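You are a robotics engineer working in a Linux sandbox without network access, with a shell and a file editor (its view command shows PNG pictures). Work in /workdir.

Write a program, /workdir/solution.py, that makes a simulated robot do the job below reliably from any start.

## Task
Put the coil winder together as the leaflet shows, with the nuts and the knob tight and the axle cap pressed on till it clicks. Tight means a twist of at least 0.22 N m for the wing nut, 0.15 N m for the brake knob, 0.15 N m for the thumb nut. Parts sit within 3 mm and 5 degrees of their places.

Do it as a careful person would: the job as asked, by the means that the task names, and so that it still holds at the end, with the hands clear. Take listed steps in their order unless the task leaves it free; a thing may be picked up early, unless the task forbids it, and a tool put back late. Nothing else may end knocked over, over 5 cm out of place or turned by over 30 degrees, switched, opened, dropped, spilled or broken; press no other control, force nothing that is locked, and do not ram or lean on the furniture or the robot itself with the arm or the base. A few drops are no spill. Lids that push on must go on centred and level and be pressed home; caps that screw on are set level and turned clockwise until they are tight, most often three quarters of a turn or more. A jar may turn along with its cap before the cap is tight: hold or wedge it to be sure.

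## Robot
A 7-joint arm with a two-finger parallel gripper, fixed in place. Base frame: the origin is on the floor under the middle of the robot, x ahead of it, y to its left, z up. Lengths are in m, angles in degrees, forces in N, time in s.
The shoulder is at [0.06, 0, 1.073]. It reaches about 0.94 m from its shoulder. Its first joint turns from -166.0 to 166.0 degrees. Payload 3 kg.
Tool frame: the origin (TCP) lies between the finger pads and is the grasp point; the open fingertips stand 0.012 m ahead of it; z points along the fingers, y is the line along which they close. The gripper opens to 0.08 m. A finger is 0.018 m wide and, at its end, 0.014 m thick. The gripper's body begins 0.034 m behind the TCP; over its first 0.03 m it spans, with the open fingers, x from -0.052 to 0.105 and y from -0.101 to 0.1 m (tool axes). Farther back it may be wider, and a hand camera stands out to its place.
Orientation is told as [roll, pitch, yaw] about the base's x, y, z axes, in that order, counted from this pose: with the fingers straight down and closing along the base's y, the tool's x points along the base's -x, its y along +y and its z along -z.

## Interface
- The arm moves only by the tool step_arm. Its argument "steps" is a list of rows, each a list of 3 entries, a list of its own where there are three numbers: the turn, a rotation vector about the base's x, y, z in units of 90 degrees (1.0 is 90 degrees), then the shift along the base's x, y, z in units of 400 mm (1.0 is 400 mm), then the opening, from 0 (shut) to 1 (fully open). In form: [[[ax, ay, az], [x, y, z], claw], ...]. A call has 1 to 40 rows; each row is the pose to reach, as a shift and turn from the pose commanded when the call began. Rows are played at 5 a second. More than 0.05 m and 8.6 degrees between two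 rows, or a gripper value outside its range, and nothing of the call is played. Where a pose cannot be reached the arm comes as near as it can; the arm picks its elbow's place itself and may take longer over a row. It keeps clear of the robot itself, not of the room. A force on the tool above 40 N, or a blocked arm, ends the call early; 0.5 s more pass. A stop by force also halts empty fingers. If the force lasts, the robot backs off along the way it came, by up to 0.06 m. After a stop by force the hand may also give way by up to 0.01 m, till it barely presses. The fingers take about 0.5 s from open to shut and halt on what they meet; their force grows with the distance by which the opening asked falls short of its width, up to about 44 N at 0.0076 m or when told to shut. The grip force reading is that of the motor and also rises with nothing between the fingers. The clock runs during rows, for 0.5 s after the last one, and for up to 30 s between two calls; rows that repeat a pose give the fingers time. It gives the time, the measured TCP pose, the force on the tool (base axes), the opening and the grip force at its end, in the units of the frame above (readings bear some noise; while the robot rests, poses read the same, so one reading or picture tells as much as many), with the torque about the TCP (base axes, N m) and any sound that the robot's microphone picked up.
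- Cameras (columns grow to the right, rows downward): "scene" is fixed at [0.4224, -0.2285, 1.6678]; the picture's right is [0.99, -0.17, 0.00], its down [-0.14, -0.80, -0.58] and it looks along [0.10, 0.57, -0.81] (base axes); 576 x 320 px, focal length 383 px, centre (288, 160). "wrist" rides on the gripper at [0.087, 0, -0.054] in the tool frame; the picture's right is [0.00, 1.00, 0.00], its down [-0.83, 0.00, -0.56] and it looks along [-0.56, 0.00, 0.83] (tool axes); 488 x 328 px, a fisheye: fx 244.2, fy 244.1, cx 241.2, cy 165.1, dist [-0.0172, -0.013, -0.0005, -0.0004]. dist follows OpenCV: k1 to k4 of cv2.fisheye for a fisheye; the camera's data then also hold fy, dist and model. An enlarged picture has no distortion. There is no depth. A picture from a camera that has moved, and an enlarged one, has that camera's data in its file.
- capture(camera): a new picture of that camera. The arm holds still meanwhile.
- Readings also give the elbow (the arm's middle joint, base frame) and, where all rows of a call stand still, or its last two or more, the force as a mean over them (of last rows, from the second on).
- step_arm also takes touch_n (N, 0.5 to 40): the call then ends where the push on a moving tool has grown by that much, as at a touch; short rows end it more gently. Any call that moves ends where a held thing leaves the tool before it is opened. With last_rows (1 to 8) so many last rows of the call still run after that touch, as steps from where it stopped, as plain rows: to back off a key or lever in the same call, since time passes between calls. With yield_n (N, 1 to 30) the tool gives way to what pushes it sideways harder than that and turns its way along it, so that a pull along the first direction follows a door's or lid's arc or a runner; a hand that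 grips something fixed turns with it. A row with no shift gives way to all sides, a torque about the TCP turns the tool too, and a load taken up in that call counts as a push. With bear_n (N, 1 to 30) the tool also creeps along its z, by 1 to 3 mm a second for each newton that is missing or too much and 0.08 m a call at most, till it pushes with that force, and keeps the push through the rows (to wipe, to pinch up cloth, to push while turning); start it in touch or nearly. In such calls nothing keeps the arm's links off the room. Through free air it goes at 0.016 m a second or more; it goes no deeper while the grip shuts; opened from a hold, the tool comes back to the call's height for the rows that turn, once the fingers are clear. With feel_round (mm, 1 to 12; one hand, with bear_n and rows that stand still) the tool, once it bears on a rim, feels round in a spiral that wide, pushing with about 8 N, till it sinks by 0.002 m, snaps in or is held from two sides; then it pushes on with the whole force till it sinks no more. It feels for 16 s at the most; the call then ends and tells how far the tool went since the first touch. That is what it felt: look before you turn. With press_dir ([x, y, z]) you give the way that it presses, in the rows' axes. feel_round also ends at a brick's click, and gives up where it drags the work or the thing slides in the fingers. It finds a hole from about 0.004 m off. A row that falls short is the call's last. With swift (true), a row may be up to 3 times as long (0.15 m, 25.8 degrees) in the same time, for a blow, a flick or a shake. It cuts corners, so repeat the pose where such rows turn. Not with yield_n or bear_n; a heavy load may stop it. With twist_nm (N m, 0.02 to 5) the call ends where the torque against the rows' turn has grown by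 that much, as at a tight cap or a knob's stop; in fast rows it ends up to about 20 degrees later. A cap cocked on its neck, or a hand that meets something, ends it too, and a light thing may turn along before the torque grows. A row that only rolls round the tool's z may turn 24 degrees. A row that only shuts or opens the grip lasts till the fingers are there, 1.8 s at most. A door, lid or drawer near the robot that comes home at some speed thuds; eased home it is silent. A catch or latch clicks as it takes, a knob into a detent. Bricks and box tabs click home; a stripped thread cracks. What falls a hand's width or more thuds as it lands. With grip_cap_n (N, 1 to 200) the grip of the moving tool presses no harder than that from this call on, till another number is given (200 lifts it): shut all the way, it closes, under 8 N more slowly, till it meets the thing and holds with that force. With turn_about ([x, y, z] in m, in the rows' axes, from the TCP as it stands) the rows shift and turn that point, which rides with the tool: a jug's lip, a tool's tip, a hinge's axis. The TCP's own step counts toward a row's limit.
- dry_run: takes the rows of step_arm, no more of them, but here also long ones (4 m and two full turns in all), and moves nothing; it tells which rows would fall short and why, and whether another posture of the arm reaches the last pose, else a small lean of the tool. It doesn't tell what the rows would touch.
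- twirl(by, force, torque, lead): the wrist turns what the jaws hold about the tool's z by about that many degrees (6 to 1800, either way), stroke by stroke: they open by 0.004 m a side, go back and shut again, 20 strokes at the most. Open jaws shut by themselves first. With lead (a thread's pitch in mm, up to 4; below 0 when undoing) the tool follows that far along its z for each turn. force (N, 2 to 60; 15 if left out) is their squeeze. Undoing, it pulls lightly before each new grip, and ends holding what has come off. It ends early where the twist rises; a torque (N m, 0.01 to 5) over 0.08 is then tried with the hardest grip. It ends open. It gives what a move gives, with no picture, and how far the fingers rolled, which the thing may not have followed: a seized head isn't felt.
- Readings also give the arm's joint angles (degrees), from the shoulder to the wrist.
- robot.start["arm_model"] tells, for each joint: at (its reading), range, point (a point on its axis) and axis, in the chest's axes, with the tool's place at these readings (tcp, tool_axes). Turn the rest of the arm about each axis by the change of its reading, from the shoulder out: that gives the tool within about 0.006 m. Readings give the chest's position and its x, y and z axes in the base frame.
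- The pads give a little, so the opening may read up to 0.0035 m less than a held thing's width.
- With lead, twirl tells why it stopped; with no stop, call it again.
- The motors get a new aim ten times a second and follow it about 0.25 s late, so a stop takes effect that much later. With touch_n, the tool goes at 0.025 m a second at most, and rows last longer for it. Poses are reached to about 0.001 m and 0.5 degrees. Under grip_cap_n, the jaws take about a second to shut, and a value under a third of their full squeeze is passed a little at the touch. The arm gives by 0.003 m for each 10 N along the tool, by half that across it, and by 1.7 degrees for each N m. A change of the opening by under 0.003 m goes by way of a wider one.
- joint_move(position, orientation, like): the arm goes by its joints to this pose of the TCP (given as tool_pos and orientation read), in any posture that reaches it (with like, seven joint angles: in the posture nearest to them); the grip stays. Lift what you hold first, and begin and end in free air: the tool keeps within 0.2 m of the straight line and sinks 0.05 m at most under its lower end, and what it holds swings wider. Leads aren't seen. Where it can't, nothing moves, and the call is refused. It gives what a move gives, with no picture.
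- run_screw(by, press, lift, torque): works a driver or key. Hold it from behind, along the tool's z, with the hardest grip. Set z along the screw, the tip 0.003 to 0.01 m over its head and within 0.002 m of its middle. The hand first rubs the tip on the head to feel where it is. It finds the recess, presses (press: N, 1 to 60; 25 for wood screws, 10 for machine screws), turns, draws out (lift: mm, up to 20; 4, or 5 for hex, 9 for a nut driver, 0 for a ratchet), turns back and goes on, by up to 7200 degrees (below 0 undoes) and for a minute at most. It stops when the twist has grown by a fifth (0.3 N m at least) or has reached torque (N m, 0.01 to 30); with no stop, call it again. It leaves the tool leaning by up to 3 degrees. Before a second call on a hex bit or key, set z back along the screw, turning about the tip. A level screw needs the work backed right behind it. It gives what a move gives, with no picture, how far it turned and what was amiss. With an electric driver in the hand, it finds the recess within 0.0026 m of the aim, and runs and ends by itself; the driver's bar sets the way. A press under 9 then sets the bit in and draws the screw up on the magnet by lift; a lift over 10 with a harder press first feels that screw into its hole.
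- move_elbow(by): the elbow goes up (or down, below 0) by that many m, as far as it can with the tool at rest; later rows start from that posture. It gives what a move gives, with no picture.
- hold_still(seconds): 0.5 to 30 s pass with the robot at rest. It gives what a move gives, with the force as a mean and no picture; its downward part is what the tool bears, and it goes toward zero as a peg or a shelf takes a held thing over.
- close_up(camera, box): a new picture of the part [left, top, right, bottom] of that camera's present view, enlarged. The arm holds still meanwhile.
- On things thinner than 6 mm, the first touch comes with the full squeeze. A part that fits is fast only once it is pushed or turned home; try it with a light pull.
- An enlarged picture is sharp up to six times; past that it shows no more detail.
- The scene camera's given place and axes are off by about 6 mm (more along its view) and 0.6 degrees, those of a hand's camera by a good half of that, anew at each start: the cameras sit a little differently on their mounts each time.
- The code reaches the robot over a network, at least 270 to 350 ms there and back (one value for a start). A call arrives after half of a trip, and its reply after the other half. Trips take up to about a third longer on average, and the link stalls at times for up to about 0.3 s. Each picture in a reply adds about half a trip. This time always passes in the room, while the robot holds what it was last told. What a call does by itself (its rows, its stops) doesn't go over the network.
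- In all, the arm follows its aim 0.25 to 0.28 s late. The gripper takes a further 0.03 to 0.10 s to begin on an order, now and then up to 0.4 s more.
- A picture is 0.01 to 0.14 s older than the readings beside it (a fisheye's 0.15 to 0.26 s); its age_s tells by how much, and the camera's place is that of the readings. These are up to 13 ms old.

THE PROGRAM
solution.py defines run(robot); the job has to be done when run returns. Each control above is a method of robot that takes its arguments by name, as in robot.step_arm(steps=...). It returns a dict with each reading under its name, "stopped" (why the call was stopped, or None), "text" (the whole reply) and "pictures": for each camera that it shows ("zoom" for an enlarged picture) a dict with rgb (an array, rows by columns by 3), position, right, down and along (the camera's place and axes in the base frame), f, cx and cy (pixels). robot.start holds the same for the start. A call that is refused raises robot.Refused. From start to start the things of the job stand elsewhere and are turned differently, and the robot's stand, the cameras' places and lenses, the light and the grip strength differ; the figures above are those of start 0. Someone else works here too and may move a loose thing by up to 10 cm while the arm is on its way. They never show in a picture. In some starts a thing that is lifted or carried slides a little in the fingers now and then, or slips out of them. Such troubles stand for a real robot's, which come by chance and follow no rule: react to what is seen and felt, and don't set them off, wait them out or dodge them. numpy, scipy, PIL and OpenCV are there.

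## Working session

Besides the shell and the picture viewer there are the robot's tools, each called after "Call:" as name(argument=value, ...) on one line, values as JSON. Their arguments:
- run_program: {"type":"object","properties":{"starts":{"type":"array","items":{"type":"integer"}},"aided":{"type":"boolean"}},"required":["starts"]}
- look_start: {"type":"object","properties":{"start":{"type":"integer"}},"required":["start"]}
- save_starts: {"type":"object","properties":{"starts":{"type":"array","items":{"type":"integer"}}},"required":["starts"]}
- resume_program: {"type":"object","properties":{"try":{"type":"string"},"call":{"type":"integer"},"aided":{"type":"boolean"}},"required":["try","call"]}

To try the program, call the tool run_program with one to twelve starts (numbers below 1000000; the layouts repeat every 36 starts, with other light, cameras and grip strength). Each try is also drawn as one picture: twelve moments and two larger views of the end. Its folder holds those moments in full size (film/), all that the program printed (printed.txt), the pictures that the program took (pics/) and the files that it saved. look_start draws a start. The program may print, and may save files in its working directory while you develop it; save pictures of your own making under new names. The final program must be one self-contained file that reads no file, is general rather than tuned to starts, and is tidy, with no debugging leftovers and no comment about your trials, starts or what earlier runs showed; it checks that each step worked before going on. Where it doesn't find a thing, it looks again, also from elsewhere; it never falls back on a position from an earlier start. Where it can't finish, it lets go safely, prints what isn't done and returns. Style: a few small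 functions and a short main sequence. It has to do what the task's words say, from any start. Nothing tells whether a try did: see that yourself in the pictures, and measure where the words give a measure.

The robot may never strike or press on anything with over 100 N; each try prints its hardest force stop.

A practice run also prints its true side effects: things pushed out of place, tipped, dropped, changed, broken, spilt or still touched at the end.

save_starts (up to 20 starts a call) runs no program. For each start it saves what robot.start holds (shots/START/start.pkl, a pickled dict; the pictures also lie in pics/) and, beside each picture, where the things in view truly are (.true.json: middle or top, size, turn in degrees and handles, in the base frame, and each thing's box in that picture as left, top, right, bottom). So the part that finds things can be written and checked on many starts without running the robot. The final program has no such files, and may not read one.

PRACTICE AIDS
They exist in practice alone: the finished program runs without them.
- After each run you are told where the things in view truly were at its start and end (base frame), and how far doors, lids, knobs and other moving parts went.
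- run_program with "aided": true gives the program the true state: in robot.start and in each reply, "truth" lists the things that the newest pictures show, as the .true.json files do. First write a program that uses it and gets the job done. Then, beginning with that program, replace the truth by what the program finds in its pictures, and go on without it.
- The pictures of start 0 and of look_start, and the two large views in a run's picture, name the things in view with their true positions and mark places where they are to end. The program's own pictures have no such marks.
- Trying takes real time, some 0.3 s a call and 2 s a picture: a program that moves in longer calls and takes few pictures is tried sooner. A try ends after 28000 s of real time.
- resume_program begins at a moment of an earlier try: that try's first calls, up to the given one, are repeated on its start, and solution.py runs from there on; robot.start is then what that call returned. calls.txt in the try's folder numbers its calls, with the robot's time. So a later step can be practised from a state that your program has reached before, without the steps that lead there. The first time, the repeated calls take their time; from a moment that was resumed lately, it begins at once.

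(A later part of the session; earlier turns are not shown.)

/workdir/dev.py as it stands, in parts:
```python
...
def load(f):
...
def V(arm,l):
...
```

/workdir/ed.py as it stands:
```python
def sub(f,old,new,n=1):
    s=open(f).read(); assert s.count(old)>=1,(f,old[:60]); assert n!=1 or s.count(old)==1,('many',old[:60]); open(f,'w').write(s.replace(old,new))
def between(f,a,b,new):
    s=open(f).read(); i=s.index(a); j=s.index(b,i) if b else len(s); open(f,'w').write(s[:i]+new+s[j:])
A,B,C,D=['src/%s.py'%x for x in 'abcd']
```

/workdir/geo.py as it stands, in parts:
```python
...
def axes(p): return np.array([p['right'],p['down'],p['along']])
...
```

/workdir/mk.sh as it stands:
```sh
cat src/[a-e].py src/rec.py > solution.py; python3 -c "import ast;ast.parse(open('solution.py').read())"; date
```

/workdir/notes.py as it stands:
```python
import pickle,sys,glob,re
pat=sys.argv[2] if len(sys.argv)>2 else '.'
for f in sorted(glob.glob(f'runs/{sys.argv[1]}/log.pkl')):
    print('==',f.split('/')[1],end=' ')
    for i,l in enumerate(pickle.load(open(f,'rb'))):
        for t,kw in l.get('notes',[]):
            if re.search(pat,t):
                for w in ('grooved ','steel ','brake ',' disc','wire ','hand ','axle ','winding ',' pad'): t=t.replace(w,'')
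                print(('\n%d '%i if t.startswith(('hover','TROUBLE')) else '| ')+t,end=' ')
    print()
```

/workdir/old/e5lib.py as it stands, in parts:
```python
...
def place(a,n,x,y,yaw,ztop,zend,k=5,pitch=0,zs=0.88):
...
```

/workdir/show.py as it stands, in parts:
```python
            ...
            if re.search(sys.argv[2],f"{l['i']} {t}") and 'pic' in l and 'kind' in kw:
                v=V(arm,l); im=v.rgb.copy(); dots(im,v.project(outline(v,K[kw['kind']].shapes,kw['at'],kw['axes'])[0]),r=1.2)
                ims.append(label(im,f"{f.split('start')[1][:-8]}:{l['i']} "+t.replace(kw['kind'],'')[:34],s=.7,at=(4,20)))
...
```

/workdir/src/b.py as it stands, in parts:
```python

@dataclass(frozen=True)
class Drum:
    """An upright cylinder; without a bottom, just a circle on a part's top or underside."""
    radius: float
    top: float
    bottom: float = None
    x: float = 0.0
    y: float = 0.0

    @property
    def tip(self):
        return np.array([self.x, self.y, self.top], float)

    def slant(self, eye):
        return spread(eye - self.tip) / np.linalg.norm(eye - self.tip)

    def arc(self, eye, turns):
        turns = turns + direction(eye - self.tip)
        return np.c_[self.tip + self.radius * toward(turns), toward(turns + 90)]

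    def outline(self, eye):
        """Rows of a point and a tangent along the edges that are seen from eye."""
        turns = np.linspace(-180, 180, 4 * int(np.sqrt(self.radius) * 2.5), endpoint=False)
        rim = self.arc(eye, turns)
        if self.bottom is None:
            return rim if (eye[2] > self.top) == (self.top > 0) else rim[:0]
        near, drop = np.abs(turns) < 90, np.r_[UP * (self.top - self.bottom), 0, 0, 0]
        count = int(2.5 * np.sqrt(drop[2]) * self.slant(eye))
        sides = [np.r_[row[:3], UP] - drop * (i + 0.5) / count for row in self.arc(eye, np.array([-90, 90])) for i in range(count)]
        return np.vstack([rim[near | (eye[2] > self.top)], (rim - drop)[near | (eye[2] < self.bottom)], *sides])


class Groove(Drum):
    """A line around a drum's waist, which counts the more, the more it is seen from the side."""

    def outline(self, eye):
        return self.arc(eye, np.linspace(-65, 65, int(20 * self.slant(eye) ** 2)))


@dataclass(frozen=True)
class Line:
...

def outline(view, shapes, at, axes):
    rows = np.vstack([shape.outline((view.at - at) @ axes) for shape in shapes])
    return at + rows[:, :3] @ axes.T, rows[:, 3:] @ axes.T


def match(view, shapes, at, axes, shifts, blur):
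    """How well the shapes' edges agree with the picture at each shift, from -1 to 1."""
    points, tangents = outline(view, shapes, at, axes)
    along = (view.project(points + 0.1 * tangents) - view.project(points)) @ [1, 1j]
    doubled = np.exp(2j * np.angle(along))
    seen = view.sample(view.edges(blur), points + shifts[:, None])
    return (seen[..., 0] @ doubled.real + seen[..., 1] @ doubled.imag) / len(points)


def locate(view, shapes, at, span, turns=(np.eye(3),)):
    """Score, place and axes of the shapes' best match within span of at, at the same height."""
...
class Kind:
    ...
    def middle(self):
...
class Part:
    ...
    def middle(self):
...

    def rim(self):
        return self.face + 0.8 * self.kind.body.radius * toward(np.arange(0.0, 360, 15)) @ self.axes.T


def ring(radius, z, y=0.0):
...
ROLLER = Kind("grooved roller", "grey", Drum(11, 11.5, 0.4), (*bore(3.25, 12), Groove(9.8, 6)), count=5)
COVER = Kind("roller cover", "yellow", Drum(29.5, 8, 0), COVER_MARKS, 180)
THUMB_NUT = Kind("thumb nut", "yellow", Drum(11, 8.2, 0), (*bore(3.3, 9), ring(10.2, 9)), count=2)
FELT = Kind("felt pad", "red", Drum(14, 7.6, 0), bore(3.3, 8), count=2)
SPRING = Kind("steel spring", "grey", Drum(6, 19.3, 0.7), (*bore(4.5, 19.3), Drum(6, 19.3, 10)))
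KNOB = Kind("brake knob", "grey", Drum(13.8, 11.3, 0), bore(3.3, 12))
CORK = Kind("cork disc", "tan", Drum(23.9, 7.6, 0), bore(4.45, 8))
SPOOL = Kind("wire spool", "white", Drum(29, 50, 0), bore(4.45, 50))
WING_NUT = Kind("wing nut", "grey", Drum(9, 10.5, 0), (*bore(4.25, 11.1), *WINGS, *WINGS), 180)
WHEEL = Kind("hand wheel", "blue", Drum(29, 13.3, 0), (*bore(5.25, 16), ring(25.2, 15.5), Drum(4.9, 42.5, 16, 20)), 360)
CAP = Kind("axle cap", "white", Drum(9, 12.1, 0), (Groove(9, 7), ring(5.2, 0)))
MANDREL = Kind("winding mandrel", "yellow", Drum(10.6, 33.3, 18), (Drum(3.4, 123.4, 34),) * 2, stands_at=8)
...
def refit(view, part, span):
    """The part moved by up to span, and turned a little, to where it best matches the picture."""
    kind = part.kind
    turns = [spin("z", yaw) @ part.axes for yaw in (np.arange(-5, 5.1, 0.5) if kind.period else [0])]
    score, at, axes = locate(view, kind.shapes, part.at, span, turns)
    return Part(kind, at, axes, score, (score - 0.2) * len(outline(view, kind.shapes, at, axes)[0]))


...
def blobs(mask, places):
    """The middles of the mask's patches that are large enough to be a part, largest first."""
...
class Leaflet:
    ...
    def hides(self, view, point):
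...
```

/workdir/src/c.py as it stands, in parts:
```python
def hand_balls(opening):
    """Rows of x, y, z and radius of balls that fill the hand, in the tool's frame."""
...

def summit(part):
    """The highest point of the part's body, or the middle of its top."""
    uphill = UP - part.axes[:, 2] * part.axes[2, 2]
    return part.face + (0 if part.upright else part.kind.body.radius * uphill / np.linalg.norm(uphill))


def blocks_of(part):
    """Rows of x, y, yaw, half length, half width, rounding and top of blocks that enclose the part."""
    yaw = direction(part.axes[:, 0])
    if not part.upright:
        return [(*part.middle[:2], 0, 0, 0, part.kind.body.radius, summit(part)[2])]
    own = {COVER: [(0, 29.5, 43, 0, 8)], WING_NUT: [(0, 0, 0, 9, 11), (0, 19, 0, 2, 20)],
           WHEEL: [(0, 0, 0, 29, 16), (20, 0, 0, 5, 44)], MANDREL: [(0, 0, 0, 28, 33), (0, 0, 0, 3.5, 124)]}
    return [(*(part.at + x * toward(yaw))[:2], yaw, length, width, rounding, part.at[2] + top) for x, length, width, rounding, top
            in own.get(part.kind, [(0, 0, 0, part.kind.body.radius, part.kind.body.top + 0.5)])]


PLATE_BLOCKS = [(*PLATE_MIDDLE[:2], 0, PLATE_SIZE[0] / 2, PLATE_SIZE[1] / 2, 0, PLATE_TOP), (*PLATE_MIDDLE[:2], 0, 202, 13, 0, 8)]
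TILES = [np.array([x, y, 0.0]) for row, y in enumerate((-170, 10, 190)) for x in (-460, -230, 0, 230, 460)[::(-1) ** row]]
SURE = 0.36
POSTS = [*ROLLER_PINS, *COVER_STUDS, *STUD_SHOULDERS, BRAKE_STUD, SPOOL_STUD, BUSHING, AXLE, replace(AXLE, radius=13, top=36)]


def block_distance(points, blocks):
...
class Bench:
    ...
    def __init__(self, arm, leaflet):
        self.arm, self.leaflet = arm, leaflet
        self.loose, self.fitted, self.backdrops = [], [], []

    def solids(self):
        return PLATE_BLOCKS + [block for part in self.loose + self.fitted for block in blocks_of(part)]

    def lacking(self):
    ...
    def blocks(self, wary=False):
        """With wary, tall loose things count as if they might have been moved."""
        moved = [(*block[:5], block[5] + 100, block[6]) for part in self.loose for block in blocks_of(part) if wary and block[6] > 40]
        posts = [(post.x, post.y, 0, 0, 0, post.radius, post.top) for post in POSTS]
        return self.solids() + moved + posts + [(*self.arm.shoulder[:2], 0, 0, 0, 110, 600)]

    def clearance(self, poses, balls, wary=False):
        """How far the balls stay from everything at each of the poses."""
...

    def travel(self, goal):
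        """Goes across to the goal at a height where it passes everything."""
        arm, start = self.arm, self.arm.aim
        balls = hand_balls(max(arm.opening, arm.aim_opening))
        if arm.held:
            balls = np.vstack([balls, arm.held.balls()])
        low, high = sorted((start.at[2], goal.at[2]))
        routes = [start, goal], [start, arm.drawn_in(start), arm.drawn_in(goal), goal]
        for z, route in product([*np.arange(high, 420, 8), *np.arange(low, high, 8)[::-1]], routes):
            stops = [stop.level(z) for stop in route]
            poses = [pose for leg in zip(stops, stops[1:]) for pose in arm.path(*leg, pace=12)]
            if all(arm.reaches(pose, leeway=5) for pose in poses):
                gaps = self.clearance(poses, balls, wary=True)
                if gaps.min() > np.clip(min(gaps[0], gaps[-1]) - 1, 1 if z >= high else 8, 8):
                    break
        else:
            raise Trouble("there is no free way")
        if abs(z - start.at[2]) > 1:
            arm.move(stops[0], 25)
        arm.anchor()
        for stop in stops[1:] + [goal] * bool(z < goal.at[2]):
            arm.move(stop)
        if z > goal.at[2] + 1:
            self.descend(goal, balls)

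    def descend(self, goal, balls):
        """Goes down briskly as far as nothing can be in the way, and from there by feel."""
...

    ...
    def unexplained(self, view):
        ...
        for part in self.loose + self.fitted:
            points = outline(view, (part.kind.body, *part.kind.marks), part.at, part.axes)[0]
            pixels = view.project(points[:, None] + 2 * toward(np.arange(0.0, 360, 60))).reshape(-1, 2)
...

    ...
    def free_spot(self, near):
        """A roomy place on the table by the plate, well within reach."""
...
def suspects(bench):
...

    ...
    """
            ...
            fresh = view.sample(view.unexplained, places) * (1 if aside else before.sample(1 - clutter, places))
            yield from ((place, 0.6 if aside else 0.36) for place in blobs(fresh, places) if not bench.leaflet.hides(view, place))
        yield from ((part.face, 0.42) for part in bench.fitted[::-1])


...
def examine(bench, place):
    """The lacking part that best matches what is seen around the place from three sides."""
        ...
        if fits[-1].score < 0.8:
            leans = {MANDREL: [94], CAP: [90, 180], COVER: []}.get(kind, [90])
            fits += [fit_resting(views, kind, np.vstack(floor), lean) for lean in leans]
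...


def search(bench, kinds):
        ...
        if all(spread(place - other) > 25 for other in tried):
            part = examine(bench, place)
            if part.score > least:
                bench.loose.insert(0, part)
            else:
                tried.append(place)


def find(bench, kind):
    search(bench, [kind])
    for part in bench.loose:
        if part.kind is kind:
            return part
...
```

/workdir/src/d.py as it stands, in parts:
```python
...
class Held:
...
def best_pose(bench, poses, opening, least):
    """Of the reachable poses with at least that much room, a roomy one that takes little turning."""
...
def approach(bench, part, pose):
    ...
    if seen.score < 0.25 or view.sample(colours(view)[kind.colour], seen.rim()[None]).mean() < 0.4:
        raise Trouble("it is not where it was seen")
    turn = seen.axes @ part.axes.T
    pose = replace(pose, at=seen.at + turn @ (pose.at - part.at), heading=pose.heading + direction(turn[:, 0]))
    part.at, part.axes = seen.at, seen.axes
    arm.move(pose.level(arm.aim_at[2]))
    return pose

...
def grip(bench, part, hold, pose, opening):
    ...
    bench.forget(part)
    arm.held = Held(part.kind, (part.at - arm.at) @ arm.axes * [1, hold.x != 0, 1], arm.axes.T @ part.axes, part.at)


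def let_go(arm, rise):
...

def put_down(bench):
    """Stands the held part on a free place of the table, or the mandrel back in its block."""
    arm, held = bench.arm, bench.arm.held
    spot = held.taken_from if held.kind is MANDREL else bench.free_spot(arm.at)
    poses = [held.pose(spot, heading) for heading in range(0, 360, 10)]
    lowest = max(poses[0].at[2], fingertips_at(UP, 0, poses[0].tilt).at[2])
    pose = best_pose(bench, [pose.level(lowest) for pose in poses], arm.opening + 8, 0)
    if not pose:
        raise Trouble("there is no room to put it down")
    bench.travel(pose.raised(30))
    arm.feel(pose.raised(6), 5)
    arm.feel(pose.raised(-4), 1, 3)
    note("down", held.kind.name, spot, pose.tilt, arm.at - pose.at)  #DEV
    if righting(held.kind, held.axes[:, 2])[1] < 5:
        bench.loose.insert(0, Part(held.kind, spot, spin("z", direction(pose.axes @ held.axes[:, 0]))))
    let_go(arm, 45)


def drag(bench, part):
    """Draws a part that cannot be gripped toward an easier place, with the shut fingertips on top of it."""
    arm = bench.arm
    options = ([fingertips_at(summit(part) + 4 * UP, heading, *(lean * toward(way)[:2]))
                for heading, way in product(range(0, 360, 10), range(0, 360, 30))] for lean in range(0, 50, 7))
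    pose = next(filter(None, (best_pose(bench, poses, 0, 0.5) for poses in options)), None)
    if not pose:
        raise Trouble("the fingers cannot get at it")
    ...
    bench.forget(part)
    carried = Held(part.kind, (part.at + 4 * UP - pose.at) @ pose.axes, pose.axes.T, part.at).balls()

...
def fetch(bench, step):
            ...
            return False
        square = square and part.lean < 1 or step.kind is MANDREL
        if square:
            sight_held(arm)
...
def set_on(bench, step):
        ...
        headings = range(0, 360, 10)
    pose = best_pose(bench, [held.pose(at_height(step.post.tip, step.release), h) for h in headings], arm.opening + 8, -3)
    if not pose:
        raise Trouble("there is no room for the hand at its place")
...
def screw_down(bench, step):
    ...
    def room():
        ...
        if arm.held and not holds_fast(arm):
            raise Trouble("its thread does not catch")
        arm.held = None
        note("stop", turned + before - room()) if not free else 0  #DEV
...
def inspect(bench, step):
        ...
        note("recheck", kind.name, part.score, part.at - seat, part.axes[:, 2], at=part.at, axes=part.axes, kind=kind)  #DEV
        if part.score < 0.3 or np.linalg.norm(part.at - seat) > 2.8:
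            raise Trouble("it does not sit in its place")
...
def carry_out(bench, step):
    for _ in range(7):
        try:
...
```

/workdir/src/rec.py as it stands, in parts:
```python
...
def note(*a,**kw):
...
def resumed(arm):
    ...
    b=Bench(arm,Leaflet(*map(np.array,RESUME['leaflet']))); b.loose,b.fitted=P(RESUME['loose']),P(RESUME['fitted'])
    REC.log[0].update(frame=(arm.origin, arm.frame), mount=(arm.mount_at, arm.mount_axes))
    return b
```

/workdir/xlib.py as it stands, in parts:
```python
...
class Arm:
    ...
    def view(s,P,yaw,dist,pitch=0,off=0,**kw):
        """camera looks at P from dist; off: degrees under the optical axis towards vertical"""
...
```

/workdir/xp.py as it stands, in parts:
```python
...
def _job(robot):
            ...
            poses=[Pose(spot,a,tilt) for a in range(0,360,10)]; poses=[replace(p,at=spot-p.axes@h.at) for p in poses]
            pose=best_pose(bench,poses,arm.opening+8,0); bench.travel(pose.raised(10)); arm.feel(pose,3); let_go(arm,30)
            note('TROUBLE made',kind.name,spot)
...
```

View /workdir/v/a.png

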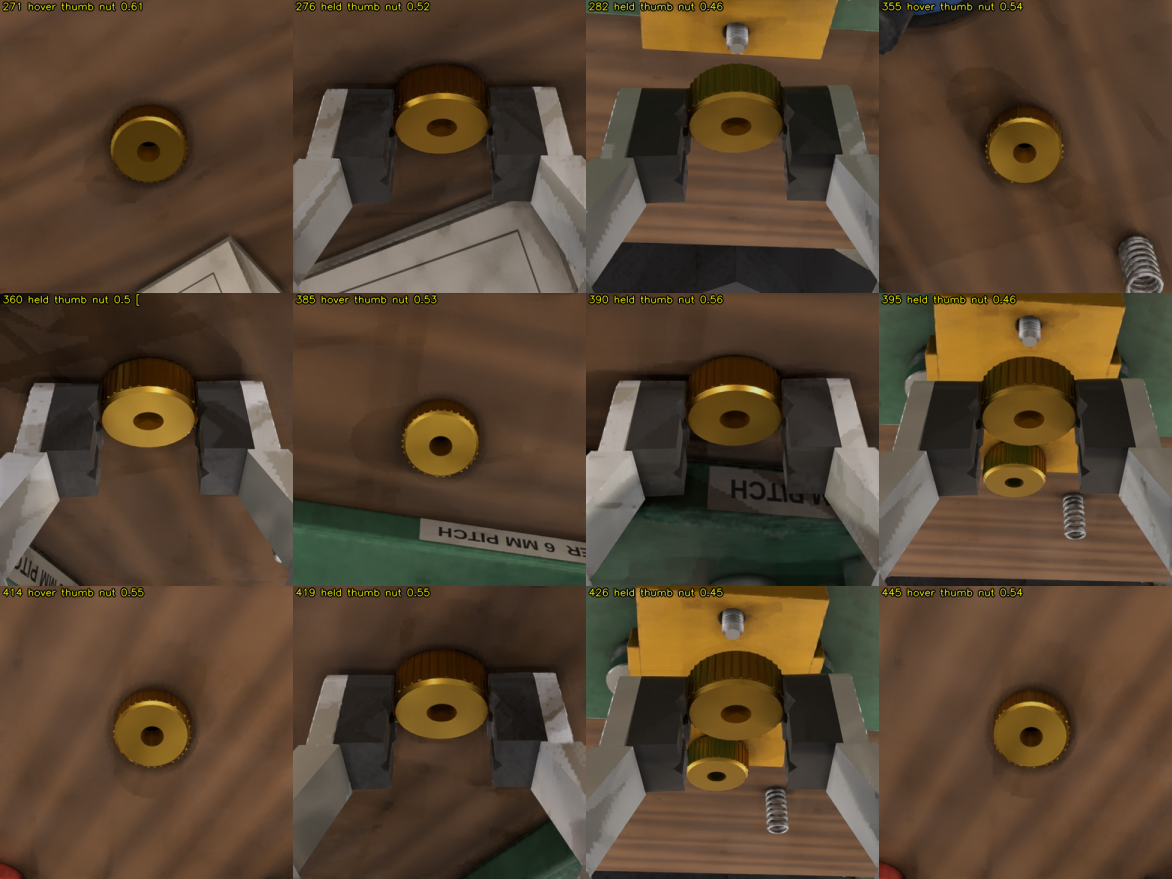

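```bash
cd /workdir && cp -r src old/src021 && cat > solution.py <<'E'
import time
def run(robot):
    print([j['range'] for j in robot.start['arm_model']['joints']] if 'joints' in robot.start['arm_model'] else robot.start['arm_model'])
    for steps in ([[[0,0,0],[0.5,0,-0.3],1]], [[[0,0,0],[0.5,0,-0.3],1],[[0,0,0],[2.5,0,-0.3],1],[[0,0,0],[0.5,0,-0.3],1]], [[[0,0,1.5],[0.5,0,-0.3],1],[[0,0,3],[0.5,0,-0.3],1]], [[[0,0,-1.5],[0.5,0,-0.3],1]], [[[0,1,0],[0,-0.4,-0.5],1]]):
        t=time.time(); r=robot.dry_run(steps=steps); print(round(time.time()-t,2),{k:v for k,v in r.items()})
E
cat > /tmp/a.py <<'E'
exec(open('dev.py').read())
for f in sorted(glob.glob('runs/021_*/log.pkl')+glob.glob('runs/017_*/log.pkl')):
    arm,L=load(f); out=[]
    for l in L:
        for t,kw in l.get('notes',[]):
            if 'axle cap' in t and t.startswith(('hover axle','held')) and 'pic' in l:
                v=V(arm,l); s=locate(v,[ring(5.2,12.5)],kw['at'],1.5)[0]; out.append(f"{l['i']}{t[:2]}:{s:.2f}")
            if 'catch' in t or 'click' in t: out.append('!'+t[8:30])
    print(f[5:-8],*out)
E
python3 /tmp/a.py
```

```text
017_start0 700ho:0.04 705he:0.13 720ho:0.03 725he:0.09 732he:0.11 !axle cap it does not c 759ho:0.04 764he:0.18 771he:0.16 783ho:0.04 788he:0.11 795he:0.11 807ho:0.05 812he:0.11 819he:0.05 831ho:0.03 836he:0.20 843he:0.14 855ho:0.04 860he:0.12 867he:0.10
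017_start1
017_start10
017_start13 696ho:0.09 714ho:0.09 719he:0.10 726he:0.11 !axle cap it does not c 754ho:0.05 759he:0.10 766he:0.09 778ho:0.07 783he:0.10 790he:0.08 !axle cap it does not c 818ho:0.08 823he:0.12 830he:0.07 !axle cap it does not c 858ho:0.06 863he:0.14 870he:0.04 !axle cap it does not c 898ho:0.06 903he:0.14 910he:0.13 !axle cap it does not c 938ho:0.06 943he:0.11 950he:0.15 !axle cap it does not c
017_start15 992ho:0.03 997he:0.09 1002he:0.06 1015ho:0.08 1020he:0.12 1027he:0.10
017_start2
017_start3
017_start4 633ho:0.05 638he:0.13 644he:0.12 657ho:0.08 662he:0.19 670he:0.14
017_start5
017_start7
021_start1 698ho:0.09 703he:0.12 710he:0.13
021_start10 !thumb nut its thread d !thumb nut its thread d !thumb nut its thread d !thumb nut its thread d !thumb nut its thread d !thumb nut its thread d
021_start11 360ho:0.08 471ho:0.69 476he:0.16
021_start13 947ho:0.11 966ho:0.12 971he:0.11 978he:0.12
021_start2 889ho:0.09 894he:0.17 902he:0.16
021_start3 788ho:0.07 793he:0.09 801he:0.10
021_start5
021_start6 199ho:0.07 270ho:0.06 275he:0.09
021_start7 684ho:0.06 689he:0.09 696he:0.13
021_start8
021_start9
```

Call:
run_program(starts=[0], aided=true)

```text
start 0: the program ran to its end; ended at 2 s after 5 calls; force stops 0; side effects: none; picture: runs/022_start0/film.png
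truly, at the start (base frame, m): cork disc middle [0.769, 0.192, 0.744], turned -3.0 degrees; wire spool middle [0.2, 0.674, 0.765], turned -158.0 degrees; felt pad middle [0.233, 0.772, 0.744], turned 19.0 degrees; felt pad middle [0.427, 0.325, 0.744], turned -138.0 degrees; steel spring middle [0.492, 0.216, 0.75], turned -8.0 degrees; grooved roller middle [0.31, 0.385, 0.746], turned -55.0 degrees; grooved roller middle [0.467, 0.293, 0.746], turned 13.0 degrees; grooved roller middle [0.233, 0.411, 0.746], turned -159.0 degrees; grooved roller middle [0.661, 0.245, 0.746], turned -80.0 degrees; grooved roller middle [0.546, 0.23, 0.746], turned -166.0 degrees; roller cover middle [0.705, 0.053, 0.744], turned 125.0 degrees; hand wheel middle [0.865, 0.356, 0.762], turned -147.0 degrees; winding mandrel middle [0.306, 0.631, 0.81], turned -11.0 degrees; wing nut middle [0.396, 0.747, 0.75], turned 21.0 degrees; brake knob middle [0.356, 0.426, 0.746], turned -101.0 degrees; thumb nut middle [0.304, 0.521, 0.744], turned -91.0 degrees
truly, at the end (base frame, m): cork disc middle [0.769, 0.192, 0.744], turned -3.0 degrees; wire spool middle [0.2, 0.674, 0.765], turned -158.0 degrees; felt pad middle [0.233, 0.772, 0.744], turned 19.0 degrees; felt pad middle [0.427, 0.325, 0.744], turned -138.0 degrees; steel spring middle [0.492, 0.216, 0.75], turned -8.0 degrees; grooved roller middle [0.31, 0.385, 0.746], turned -55.0 degrees; grooved roller middle [0.467, 0.293, 0.746], turned 13.0 degrees; grooved roller middle [0.233, 0.411, 0.746], turned -159.0 degrees; grooved roller middle [0.661, 0.245, 0.746], turned -80.0 degrees; grooved roller middle [0.546, 0.23, 0.746], turned -166.0 degrees; roller cover middle [0.705, 0.053, 0.744], turned 125.0 degrees;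 hand wheel middle [0.865, 0.356, 0.762], turned -147.0 degrees; winding mandrel middle [0.306, 0.631, 0.81], turned -11.0 degrees; wing nut middle [0.396, 0.747, 0.75], turned 21.0 degrees; brake knob middle [0.356, 0.426, 0.746], turned -101.0 degrees; thumb nut middle [0.304, 0.521, 0.744], turned -91.0 degrees
], 'size': [0.023, 0.023, 0.009], 'yaw': -91.0, 'tilt': 0, 'foot_top_z': [0.74, 0.749]}], 'pictures': {}}
0.32 {'stopped': None, 'text': 'every row is in reach', 'every row is in reach': '', 'truth': [{'name': 'cork disc', 'centre': [0.769, 0.192, 0.744], 'size': [0.048, 0.048, 0.008], 'yaw': -3.0, 'tilt': 0, 'foot_top_z': [0.74, 0.748]}, {'name': 'wire spool', 'centre': [0.2, 0.674, 0.765], 'size': [0.058, 0.058, 0.05], 'yaw': -158.0, 'tilt': 0, 'foot_top_z': [0.74, 0.79]}, {'name': 'felt pad', 'centre': [0.233, 0.772, 0.744], 'size': [0.028, 0.028, 0.008], 'yaw': 19.0, 'tilt': 0, 'foot_top_z': [0.74, 0.748]}, {'name': 'felt pad', 'centre': [0.427, 0.325, 0.744], 'size': [0.028, 0.028, 0.008], 'yaw': -138.0, 'tilt': 0, 'foot_top_z': [0.74, 0.748]}, {'name': 'steel spring', 'centre': [0.492, 0.216, 0.75], 'size': [0.012, 0.012, 0.02], 'yaw': -8.0, 'tilt': 0, 'foot_top_z': [0.74, 0.76]}, {'name': 'grooved roller', 'centre': [0.31, 0.385, 0.746], 'size': [0.022, 0.022, 0.012], 'yaw': -55.0, 'tilt': 0, 'foot_top_z': [0.74, 0.752]}, {'name': 'grooved roller', 'centre': [0.467, 0.293, 0.746], 'size': [0.022, 0.022, 0.012], 'yaw': 13.0, 'tilt': 0, 'foot_top_z': [0.74, 0.752]}, {'name': 'grooved roller', 'centre': [0.233, 0.411, 0.746], 'size': [0.022, 0.022, 0.012], 'yaw': -159.0, 'tilt': 0, 'foot_top_z': [0.74, 0.752]}, {'name': 'grooved roller', 'centre': [0.661, 0.245, 0.746], 'size': [0.022, 0.022, 0.012], 'yaw': -80.0, 'tilt': 0, 'foot_top_z': [0.74, 0.752]}, {'name':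 'grooved roller', 'centre': [0.546, 0.23, 0.746], 'size': [0.022, 0.022, 0.012], 'yaw': -166.0, 'tilt': 0, 'foot_top_z': [0.74, 0.752]}, {'name': 'roller cover', 'centre': [0.705, 0.053, 0.744], 'size': [0.059, 0.086, 0.008], 'yaw': 125.0, 'tilt': 0, 'foot_top_z': [0.74, 0.748]}, {'name': 'hand wheel', 'centre': [0.865, 0.356, 0.762], 'size': [0.058, 0.058, 0.044], 'yaw': -147.0, 'tilt': 0, 'foot_top_z': [0.74, 0.784]}, {'name': 'winding mandrel', 'centre': [0.306, 0.631, 0.81], 'size': [0.021, 0.021, 0.124], 'yaw': -11.0, 'tilt': 0, 'foot_top_z': [0.748, 0.872]}, {'name': 'wing nut', 'centre': [0.396, 0.747, 0.75], 'size': [0.042, 0.018, 0.02], 'yaw': 21.0, 'tilt': 0, 'foot_top_z': [0.74, 0.76]}, {'name': 'brake knob', 'centre': [0.356, 0.426, 0.746], 'size': [0.028, 0.028, 0.012], 'yaw': -101.0, 'tilt': 0, 'foot_top_z': [0.74, 0.752]}, {'name': 'thumb nut', 'centre': [0.304, 0.521, 0.744], 'size': [0.023, 0.023, 0.009], 'yaw': -91.0, 'tilt': 0, 'foot_top_z': [0.74, 0.749]}], 'pictures': {}}
```

```bash
cd /workdir && sed "s/'truth'.*//" runs/022_start0/printed.txt | cut -c1-900; cat t7.py; cat t10.py | head -40
```

```text
{'at': [67.37, -34.57, 0.68, 147.67, 0.42, 66.91, 67.76], 'range': [[-164.0, 164.0], [-99.0, 99.0], [-164.0, 164.0], [6.0, 174.0], [-164.0, 164.0], [-33.0, 179.0], [-209.0, 119.0]], 'point': [[0.06, 0.0, 0.0], [0.06, 0.0, 0.0], [-0.009, -0.1655, 0.2602], [0.0162, -0.1024, 0.307], [0.1616, 0.2547, 0.2323], [0.1616, 0.2547, 0.2323], [0.1949, 0.3361, 0.1252]], 'axis': [[0.0, 0.0, 1.0], [-0.923, 0.3848, 0.0], [-0.2184, -0.5238, 0.8234], [-0.9267, 0.3758, -0.0067], [0.3481, 0.8514, -0.3923], [-0.9256, 0.3784, 0.0], [-0.0001, -0.0001, -1.0]], 'slides': [False, False, False, False, False, False, False], 'tcp': [0.1949, 0.3361, 0.0252], 'tool_axes': [[-1.0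, 0.0, 0.0001], [0.0, 1.0, -0.0001], [-0.0001, -0.0001, -1.0]]}
0.21 {'stopped': None, 'text': 'every row is in reach', 'every row is in reach': '', 
0.93 {'stopped': None, 'text': 'would fall short: row 2, 3 (row 2: the arm is stretched; short by 0.411 m and 0.0 degrees; another posture of the arm reaches the last pose)', 'would fall short': 'row 2, 3 (row 2: the arm is stretched; short by 0.411 m and 0.0 degrees; another posture of the arm reaches the last pose)', 
0.34 {'stopped': None, 'text': 'every row is in reach', 'every row is in reach': '', 
0.54 {'stopped': None, 'text': "would fall short: row 1 (row 1: the arm would meet the robot's body; short by 0.05 m and 29.0 degrees; another posture of the arm reaches the last pose)", 'would fall short': "row 1 (row 1: the arm would meet the robot's body; short by 0.05 m and 29.0 degrees; another posture of the arm reaches the last pose)", 
0.32 {'stopped': None, 'text': 'every row is in reach', 'every row is in reach': '', 
exec(open('dev.py').read())
import json
K={k.name:k for k in KINDS}
class Done(Exception): pass
def note(*a,**k): raise Done(f'DRAG {a[1]} {a[2].round()} {a[3].round()} h{PO.heading} t{PO.tilt:.0f} b{PO.bank:.0f}',a[3])
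def approach(b,p,pose):
    global PO; PO=pose; return pose
for s in map(int,sys.argv[1:]):
    S=pickle.load(open(f'shots/{s}/start.pkl','rb')); r=Stub(); r.capture=lambda camera:S; r.hold_still=lambda seconds:S; arm=Arm(r)
    find_plate(arm,arm.scene()); lf=find_leaflet(arm.scene()); b=Bench(arm,lf); T={}
    for f in glob.glob(f'shots/{s}/pics/*.true.json'):
        j=json.load(open(f))
        for t in (j if isinstance(j,list) else j['things']): T[(t['name'],*t['centre'])]=t
    if os.path.exists(f'data/k{s}.pkl'):
        a2,L=load(f'data/k{s}.pkl'); arm.origin,arm.frame=a2.origin,a2.frame; b.leaflet=find_leaflet(V(a2,[l for l in L if l['name']=='capture'][0]))
    b.loose=[Part(K[t['name']],at_height(arm.to_work(1000*np.array(t['centre'])),K[t['name']].stands_at),spin('z',t['yaw']-direction(arm.frame[:,0]))) for t in T.values()]
    o=[];t0=time.time()
    for p in sorted(b.loose,key=lambda p:KINDS.index(p.kind)):
        for k in range(3):
            g=plan_grasp(b,p)
            if g:
                h,po,op=g
                if po.tilt or h is not HOLDS[p.kind][0]: o.append(f'{p.kind.name} r{spread(p.at-arm.shoulder):.0f} t{po.tilt} h{HOLDS[p.kind].index(h)}')
                break
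            try: drag(b,p)
            except Done as d: o.append(d.args[0]); p.at=p.at+.8*d.args[1]; b.loose.append(p)
            except Trouble: o.append(f'FAIL {p.kind.name} {p.at.round()} r{spread(p.at-arm.shoulder):.0f} {b.leaflet.at} {direction(b.leaflet.axes[:,0]):.0f} {arm.shoulder}'); break
        b.forget(p)
    print(s,o,round(time.time()-t0,1))
# offline: survey + novelty blobs + examine on old logs
exec(open('dev.py').read())
ims=[]
def G(b,v): v.unexplained=b.unexplained(v); return v
for run,first,last in (('017_start1',101,200),('017_start2',119,200)):
    arm,L=load(f'runs/{run}/log.pkl'); S=[l for l in L if 'pic' in l and 'scan' in l['stack']]
    snap=[l['snap'] for l in L[:first] if 'snap' in l][-1]; K={k.name:k for k in KINDS}
    b=Bench(arm,Leaflet(*map(np.array,snap['leaflet']))); it=iter(S); b.glance=lambda *a:G(b,V(arm,next(it)))
    t0=time.time(); survey(b); print(run,len(b.loose),[k.name for k in b.lacking()],round(time.time()-t0))
    b.fitted=[Part(K[n],np.array(a),np.array(x)) for n,a,x,s,e in snap['fitted']]
    for l in L[:first]:
        for t,kw in l.get('notes',[]):
            if t.startswith('hover'): b.loose=[p for p in b.loose if spread(p.at-kw['at'])>12]
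    print([k.name for k in b.lacking()])
    T=[l for l in S if first<l['i']<last]; done=0
    for j,l in enumerate(T):
        v=V(arm,l)
        for tile,before,clutter in b.backdrops:
            if np.linalg.norm(before.at-v.at)<5 and np.abs(before.axes-v.axes).max()<.03:
                places=grid(tile,180,180,2); fresh=v.sample(b.unexplained(v),places)*before.sample(1-clutter,places)
                B=[p for p in blobs(fresh,places) if not b.leaflet.hides(v,p)]
                wood=colours(v)['wood']*(1-colours(v)['tan'])
                print(l['i'],tile[:2],[p[:2].round() for p in B],[p.kind.name for p in b.loose if v.sample(wood,p.rim()[None]).mean()>.5])
                for p in B[:2]:
                    if done<3 and len(T)>j+2:
                        done+=1; vs=[V(arm,x) for x in T[j:j+3]]; it=iter(T[j:j+3]); t0=time.time(); f=examine(b,p); print(round(time.time()-t0),'s')
                        for w in vs:
                            u=w.project(f.middle).astype(int).clip(60,427); im=cv2.resize(w.rgb[u[1]-60:u[1]+60,u[0]-60:u[0]+60],None,fx=2,fy=2,interpolation=cv2.INTER_CUBIC)
                            ims.append(dots(im,(w.project(outline(w,f.kind.shapes,f.at,f.axes)[0])-u+60.25)*2,r=.8))
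mont(ims,6)
```

```bash
cd /workdir && cat > /tmp/e.py <<'E'
from ed import *
sub(A,"from itertools import product","from itertools import islice, product")
sub(A,"205 - leeway < stretch < 712 + leeway and","205 - leeway < stretch < 712 + leeway / 2 and")
sub(A,'''    def play(self, poses, **options):
''','''    def routes(self, goal, z):
        """The stops of two ways to the goal at a height: straight, and by the strip in front of the plate."""
        start = self.aim
        return [[stop.level(z) for stop in (start, *detour, goal)] for detour in ([], [self.drawn_in(start), self.drawn_in(goal)])]

    def rows(self, poses):
        return [[list(self.frame @ Rotation.from_matrix(pose.axes @ self.aim_axes.T).as_rotvec() / (np.pi / 2)),
                 list(self.frame @ (pose.at - self.aim_at) / 400), min(1.0, self.aim_opening / 80)] for pose in poses]

    def can_follow(self, stops):
        poses = [pose for leg in zip([self.aim, *stops], stops) for pose in self.path(*leg)[::-5][::-1]]
        return "would fall short" not in self.robot.dry_run(steps=self.rows(poses))["text"]

    def play(self, poses, **options):
''')
between(A,"            steps = [[list(self.frame","            self.aim_at, self.aim_axes = batch","            self.reading = self.robot.step_arm(steps=self.rows(batch), **options)\n")

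# outline takes an eye
sub(B,'''def outline(view, shapes, at, axes):
    rows = np.vstack([shape.outline((view.at - at) @ axes) for shape in shapes])''','''def outline(eye, shapes, at, axes):
    rows = np.vstack([shape.outline((eye - at) @ axes) for shape in shapes])''')
sub(B,"= outline(view, ","= outline(view.at, ",0)
sub(B,"len(outline(view, ","len(outline(view.at, ")
sub(C,"outline(view, (part.kind.body, *part.kind.marks), part.at, part.axes)[0]","part.seen_from(view.at)")
sub(B,'''    def rim(self):
''','''    @property
    def floor(self):
        return min(self.at[2], self.seen_from(self.at - 1000 * UP)[:, 2].min())

    def seen_from(self, eye):
        return outline(eye, (self.kind.body, *self.kind.marks), self.at, self.axes)[0]

    def overturned(self):
        return replace(self, at=2 * self.middle - self.at, axes=self.axes * [-1, 1, -1])

    def rim(self):
''')
sub(C,'''        return [(*part.middle[:2], 0, 0, 0, part.kind.body.radius, summit(part)[2])]
''','''        axis, radius = part.axes[:, 2], part.kind.body.radius
        return [(*part.middle[:2], direction(axis), spread(part.face - part.middle) + radius * abs(axis[2]), radius, 0, summit(part)[2])]
''')
between(C,"def summit","def blocks_of",'''def summit(part):
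    """The highest point of the part's body, or the middle of its top."""
    part = part.overturned() if part.lean > 90 else part
    uphill = UP - part.axes[:, 2] * part.axes[2, 2]
    return part.face + (0 if part.upright else part.kind.body.radius * uphill / np.linalg.norm(uphill))


''')
sub(C,'''        self.loose, self.fitted, self.backdrops = [], [], []

    def solids(self):
        return PLATE_BLOCKS + [''','''        self.loose, self.fitted, self.backdrops = [], [], []
        self.mandrel_stands = []

    def solids(self):
        return PLATE_BLOCKS + [''')
sub(C,'''        return self.solids() + moved + posts + [''','''        stands = [(*at[:2], 0, 0, 0, 28, 26) for at in self.mandrel_stands]
        return self.solids() + moved + posts + stands + [''')
between(C,"    def travel(self","    def descend",'''    def ways(self, goal, balls):
        """Routes to the goal that take the balls past everything, the lowest first."""
        arm = self.arm
        low, high = sorted((arm.aim_at[2], goal.at[2]))
        for z in [*np.arange(high, 420, 8), *np.arange(low, high, 8)[::-1]]:
            for stops in arm.routes(goal, z):
                poses = [pose for leg in zip(stops, stops[1:]) for pose in arm.path(*leg, pace=12)]
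                if all(arm.reaches(pose, leeway=5) for pose in poses):
                    gaps = self.clearance(poses, balls, wary=True)
                    if gaps.min() > np.clip(min(gaps[0], gaps[-1]) - 1, 1 if z >= high else 8, 8):
                        yield stops

    def travel(self, goal):
        """Goes across to the goal at a height where it passes everything."""
        arm = self.arm
        balls = hand_balls(max(arm.opening, arm.aim_opening))
        if arm.held:
            balls = np.vstack([balls, arm.held.balls()])
        stops = next((stops for stops in islice(self.ways(goal, balls), 12) if arm.can_follow(stops + [goal])), None)
        stops = stops or next(self.ways(goal, balls), None)
        if not stops:
            raise Trouble("there is no free way")
        z = stops[0].at[2]
        if abs(z - arm.aim_at[2]) > 1:
            arm.move(stops[0], 25)
        arm.anchor()
        for stop in stops[1:] + [goal] * bool(z < goal.at[2]):
            arm.move(stop)
        if z > goal.at[2] + 1:
            self.descend(goal, balls)

''')
sub(C,'''            yield from ((place, 0.6 if aside else 0.36) for place in blobs(fresh, places) if not bench.leaflet.hides(view, place))
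''','''            yield from ((place, 0.6 if aside else SURE) for place in blobs(fresh, places)
                        if place[1] > TABLE_FRONT and not bench.leaflet.hides(view, place))
''')
sub(C,"SURE = 0.36\n","SURE = 0.36\nTABLE_FRONT = -275\n")
sub(C,"{MANDREL: [94], CAP: [90, 180], COVER: []}","{MANDREL: [94], COVER: []}")
sub(C,'''            part = examine(bench, place)
            if part.score > least:
                bench.loose.insert(0, part)
            else:
                tried.append(place)
''','''            tried.append(place)
            with suppress(Trouble):
                part = examine(bench, place)
                if part.score > least:
                    bench.loose.insert(0, part)
                    tried.pop()
''')
sub(A,"from dataclasses","from contextlib import suppress\nfrom dataclasses")

between(D,"@dataclass(frozen=True)\nclass Hold","def approach",'''@dataclass(frozen=True)
class Hold:
    """A way to grip a part: the fingertips stand at height over its foot and x off its axis.

    The fingers close along the part's axis of the given number, or else along any diameter.
    """
    width: float
    height: float
    force: float = 20
    along: int = None
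    x: float = 0.0

    def suits(self, line):
        return abs(line[2]) < 0.12 if self.along is None else abs(line[self.along]) > 0.992


HOLDS = {
    ROLLER: [Hold(22, 5), Hold(12, 3, along=2)],
    COVER: [Hold(59, 1.5, 30, along=0)],
    THUMB_NUT: [Hold(22, 2.5), Hold(9, 1.5, along=2)],
    FELT: [Hold(28, 1.5), Hold(8, 1, along=2)],
    SPRING: [Hold(12, 6), Hold(20, 7, along=2)],
    KNOB: [Hold(28, 2.5), Hold(12, 3, along=2)],
    CORK: [Hold(48, 1.5), Hold(8, 1, along=2)],
    SPOOL: [Hold(58, 34, 30), Hold(50, 22, 30, along=2)],
    WING_NUT: [Hold(18, 4, along=1), Hold(42, 6)],
    WHEEL: [Hold(58, 2.5, 30, along=1), Hold(58, 2, 30), Hold(10, 24, 30, x=20)],
    CAP: [Hold(18, 4, 30), Hold(13, 3, along=2)],
    MANDREL: [Hold(7, 100, 30), Hold(7, 72, 30)],
}
TILTS = ((0,), (-8, 8), (-15, 15), (22,), (30,), (-22,), (38,), (-28,), (46,), (52,))


class Held(Part):
    """A part in the fingers, with its place and axes in the tool's frame."""

    def balls(self):
        rim = [centre + self.axes @ (share * self.kind.extent * toward(turn))
               for turn in np.arange(0.0, 360, 30) for centre, share in ((self.at, 0.4), (self.at, 1), (self.face, 1))]
        return np.c_[rim, np.full(len(rim), 2.0)]

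    def placed(self, pose):
        return Part(self.kind, pose.at + pose.axes @ self.at, pose.axes @ self.axes)

    def pose(self, spot, heading):
        """The pose of the tool that sets the part down on the spot."""
        pose = Pose(np.zeros(3), heading, landing(self.kind, self.axes[:, 2])[0])
        part = self.placed(pose)
        return replace(pose, at=spot - at_height(part.middle, part.floor))


def landing(kind, axis):
    """How to set down a held part, whose axis is given in the tool's frame, as nearly upright as can be.

    Gives the tilt of the hand, and the lean at which the part will come to rest.
    """
    needed, tipping = direction([-axis[2], axis[0]]), direction([kind.middle[2], kind.body.radius])
    if abs(axis[1]) > 0.7:
        return 0, 90
    if kind is MANDREL and abs(needed) < 58:
        return needed, 0
    for lean, margin in ((0, tipping * (kind is not MANDREL)), (90, 90 - tipping), (180, 360)):
        exact = needed - lean * np.sign(needed)
        tilt = np.clip(exact, -28, 54)
        if abs(exact - tilt) < 0.55 * margin:
            return tilt, lean


def fingertips_at(point, *angles):
    """The pose in which the shut fingers' lowest edge is level with the point."""
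    pose = Pose(point, *angles)
    return pose.raised(np.abs(pose.axes[2]) @ [9, 14, FINGERTIP])


def good_poses(bench, poses, opening, least):
    """The reachable poses with at least that much room; roomy ones that take little turning come first."""
    arm, hand, wide = bench.arm, hand_balls(opening), hand_balls(opening + 24)
    poses = [pose for pose in poses if arm.reaches(pose) and arm.reaches(pose.raised(120))]
    gaps = zip(poses, *(bench.clearance(poses, balls) for balls in (hand, wide[wide[:, 2] > 5], hand[hand[:, 2] < -30])))
    merits = {pose: min(gap, 6) + 0.2 * min(beside, 6) + 0.15 * min(behind, 25) - 0.005 * abs(arm.roll(pose) - arm.roll(arm.aim))
              for pose, gap, beside, behind in gaps if gap > least}
    for pose in sorted(merits, key=merits.get, reverse=True):
        if any(arm.can_follow(stops[1:] + [pose]) for stops in arm.routes(pose, pose.at[2] + 70)):
            yield pose
        else: note("DRY no", pose.at, pose.heading, pose.tilt, arm.roll(pose))  #DEV


def plan_grasp(bench, part, leans=(0, 90, 180)):
    """The hold, the pose and the opening for taking the part, with the least tilt; None if there is no room.

    The grip lets the part be set down with the first of the leans that can be had.
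    """
    kind, axis = part.kind, part.axes[:, 2]
    lowest = part.floor + 3.2 if part.floor > 3 else 1.5
    for lean, tilts, hold, slack in product(leans, TILTS, HOLDS[kind], (14, 8)):
        tip = part.at + part.axes @ [hold.x, 0, hold.height + 3] - 3 * UP
        first = direction(axis if hold.along is None else part.axes[:, hold.along])
        headings = [heading for heading in first + np.arange(0, 360, 10) if hold.suits(toward(heading + 90) @ part.axes)]
        poses = [fingertips_at(at_height(tip, max(tip[2], lowest)), heading, tilt) for tilt in tilts for heading in headings]
        poses = [pose for pose in poses if landing(kind, axis @ pose.axes)[1] == lean]
        for pose in good_poses(bench, poses, hold.width + slack, 2.5):
            return hold, pose, hold.width + slack
    return None


''')
sub(D,'''        raise Trouble("it is not where it was seen")
''','''        raise Trouble("it is not where it was seen")
    if kind is CAP and locate(view, [ring(5.2, 12.5)], seen.at, 1.5)[0] > 0.4:
        bench.loose.insert(0, seen.overturned())
        raise Trouble("it lies with its hole up")
''')
sub(D,'''    arm.held = Held(part.kind, (part.at - arm.at) @ arm.axes * [1, hold.x != 0, 1], arm.axes.T @ part.axes, part.at)
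''','''    arm.held = Held(part.kind, (part.at - arm.at) @ arm.axes, arm.axes.T @ part.axes)
    arm.held.at[1] = -arm.held.axes[1] @ [hold.x, 0, hold.height + 3]
    if part.kind is MANDREL and part.upright and part.at[2] < PLATE_TOP:
        bench.mandrel_stands = [part.at]
''')
between(D,"def put_down","def drag",'''def put_down(bench):
    """Sets the held part on a free place of the table, or the mandrel back in its stand, and notes how it lies."""
    arm, held = bench.arm, bench.arm.held
    tilt, lean = landing(held.kind, held.axes[:, 2])
    spot, *_ = bench.mandrel_stands * (held.kind is MANDREL and not lean) + [bench.free_spot(arm.at)]
    poses = [held.pose(spot, heading) for heading in range(0, 360, 10)]
    lowest = max(poses[0].at[2], fingertips_at(1.5 * UP, 0, tilt).at[2])
    poses = good_poses(bench, [pose.level(lowest) for pose in poses], arm.opening + 8, 0)
    pose = next((pose for pose in poses if lean != 90 or plan_grasp(bench, held.placed(pose), [0])), None)
    if not pose:
        raise Trouble("there is no room to put it down")
    bench.travel(pose.raised(30))
    arm.feel(pose.raised(6), 5)
    arm.feel(pose.raised(-4), 1, 3)
    note("down", held.kind.name, spot, pose.tilt, lean, arm.at - pose.at)  #DEV
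    let_go(arm, 45)
    part = held.placed(pose)
    if part.upright:
        bench.loose.insert(0, Part(part.kind, spot, spin("z", direction(part.axes[:, 0]))))
    elif (seen := examine(bench, spot)).score > SURE:
        mistaken = not seen.kind.period and seen.axes[:, 2] @ part.axes[:, 2] < -0.1
        bench.loose.insert(0, seen.overturned() if mistaken else seen)


''')
sub(D,"pose = next(filter(None, (best_pose(bench, poses, 0, 0.5) for poses in options)), None)","pose = next((pose for poses in options for pose in good_poses(bench, poses, 0, 0.5)), None)")
sub(D,"@ pose.axes, pose.axes.T, part.at).balls()","@ pose.axes, pose.axes.T @ part.axes).balls()")
sub(D,"square = square and part.lean < 1 or step.kind is MANDREL\n","square = not landing(MANDREL, arm.held.axes[:, 2])[1] if step.kind is MANDREL else square and part.lean < 1\n")
sub(D,'''    pose = best_pose(bench, [held.pose(at_height(step.post.tip, step.release), h) for h in headings], arm.opening + 8, -3)
''','''    poses = [held.pose(at_height(step.post.tip, step.release), heading) for heading in headings]
    pose = next(good_poses(bench, poses, arm.opening + 8, -3), None)
''')
sub(D,'''            raise Trouble("its thread does not catch")
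''','''            arm.held = arm.held if step.kind is WING_NUT else arm.held.overturned()
            raise Trouble("its thread does not catch this way up")
''')
sub(D,"if part.score < 0.3 or np.linalg.norm(part.at - seat) > 2.8","if part.score < 0.2 or np.linalg.norm(part.at - seat) > 2.8")
sub(D,"for _ in range(7):","for _ in range(9):")
sub('src/rec.py',"    REC.log[0].update(frame=(arm.origin, arm.frame), mount=(arm.mount_at, arm.mount_axes))\n    return b","""    REC.log[0].update(frame=(arm.origin, arm.frame), mount=(arm.mount_at, arm.mount_axes))
    class Blank:
        def sample(s,m,places): return (block_distance(places-20*UP,PLATE_BLOCKS)>12).astype(np.float32)
    b.backdrops=[(t,Blank(),0) for t in TILES]; arm.aim_at,arm.aim_axes,arm.aim_opening=arm.at,arm.axes,max(arm.opening,30)
    return b""")
sub('xp.py',"pose=best_pose(bench,poses,arm.opening+8,0)","pose=next(good_poses(bench,poses,arm.opening+8,0))")
for f in ('show.py','t10.py'):
    s=open(f).read(); open(f,'w').write(s.replace('outline(v,','outline(v.at,').replace('outline(w,','outline(w.at,'))
E
python3 -c "import sys;sys.path.insert(0,'.');exec(open('/tmp/e.py').read())" && sh mk.sh; grep -n "best_pose\|taken_from\|righting\|\.every" src/*.py; python3 notes.py '021_start1' 'wheel|cap|mandrel|press|aim|left' | tail -4 | cut -c1-420; python3 notes.py '021_start6' 'mandrel' | cut -c1-300
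```

```text
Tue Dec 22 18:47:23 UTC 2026
== 021_start1 | survey 18 mandrel:0.39 spring:0.38 | aim [-0.5 -0.1 2.4] 10 | left -0.3 | aim [-0. -0.3 3. ] 0 | left 1.0 | aim [ 0.1 -0.2 3.5] 320 | left -0.2 | aim [0.1 0.3 3.1] 180 | left 0.6 | aim [0.1 0.8 3.6] 330 | left 1.1 | aim [-0.2 0.2 3.1] 269.96 | left -0.5 | aim [-0.4 0.5 3.4] 93.87 | aim [ 0.1 -0. 2.9] 94.01 | aim [-0.6 0.6 3.1] 310 | left -2.9 | aim [ 0.7 -0.1 2.2] 310 | left -0.2 | aim [-0.3 -0.8 2.3]
674 hover wheel 0.42 [-0.3 -0.8 0. ] 162.0 0 | held wheel 0.35 [ 0.2 -0.1 0. ] 57.3 | held wheel 0.33 [0. 0. 0.] 57.3 | aim [0.3 0.1 3.1] 359.96 | left -0.6 | check wheel 0.47 [ 0.6 -0.4 0. ] -29.5 
698 hover cap 0.59 [ 0.8 -0.3 0. ] 70.0 0 | held cap 0.3 [-0.1 -0.1 -0. ] 17.3 | held cap 0.31 [0. 0. 0.] 17.3 | aim [0.6 0.6 2.8] 0 | press 12 52.2 snap | check cap 0.47 [-0.3 0.1 0. ] 0.0 
723 hover mandrel 0.46 [ 0.6 -0.9 0. ] 50.0 0 | held mandrel 0.28 [ 0.1 -0.2 -0. ] 6.6 | held mandrel 0.25 [-0.9 0.2 -0. ] 6.6 | aim [0.4 1.1 2.3] 0 | left -2.3 | check mandrel 0.42 [0.5 0.1 0. ] 0.0 
== 021_start6 
416 hover mandrel 0.52 [ 0. -0.3 0. ] 260.0 -15 
```

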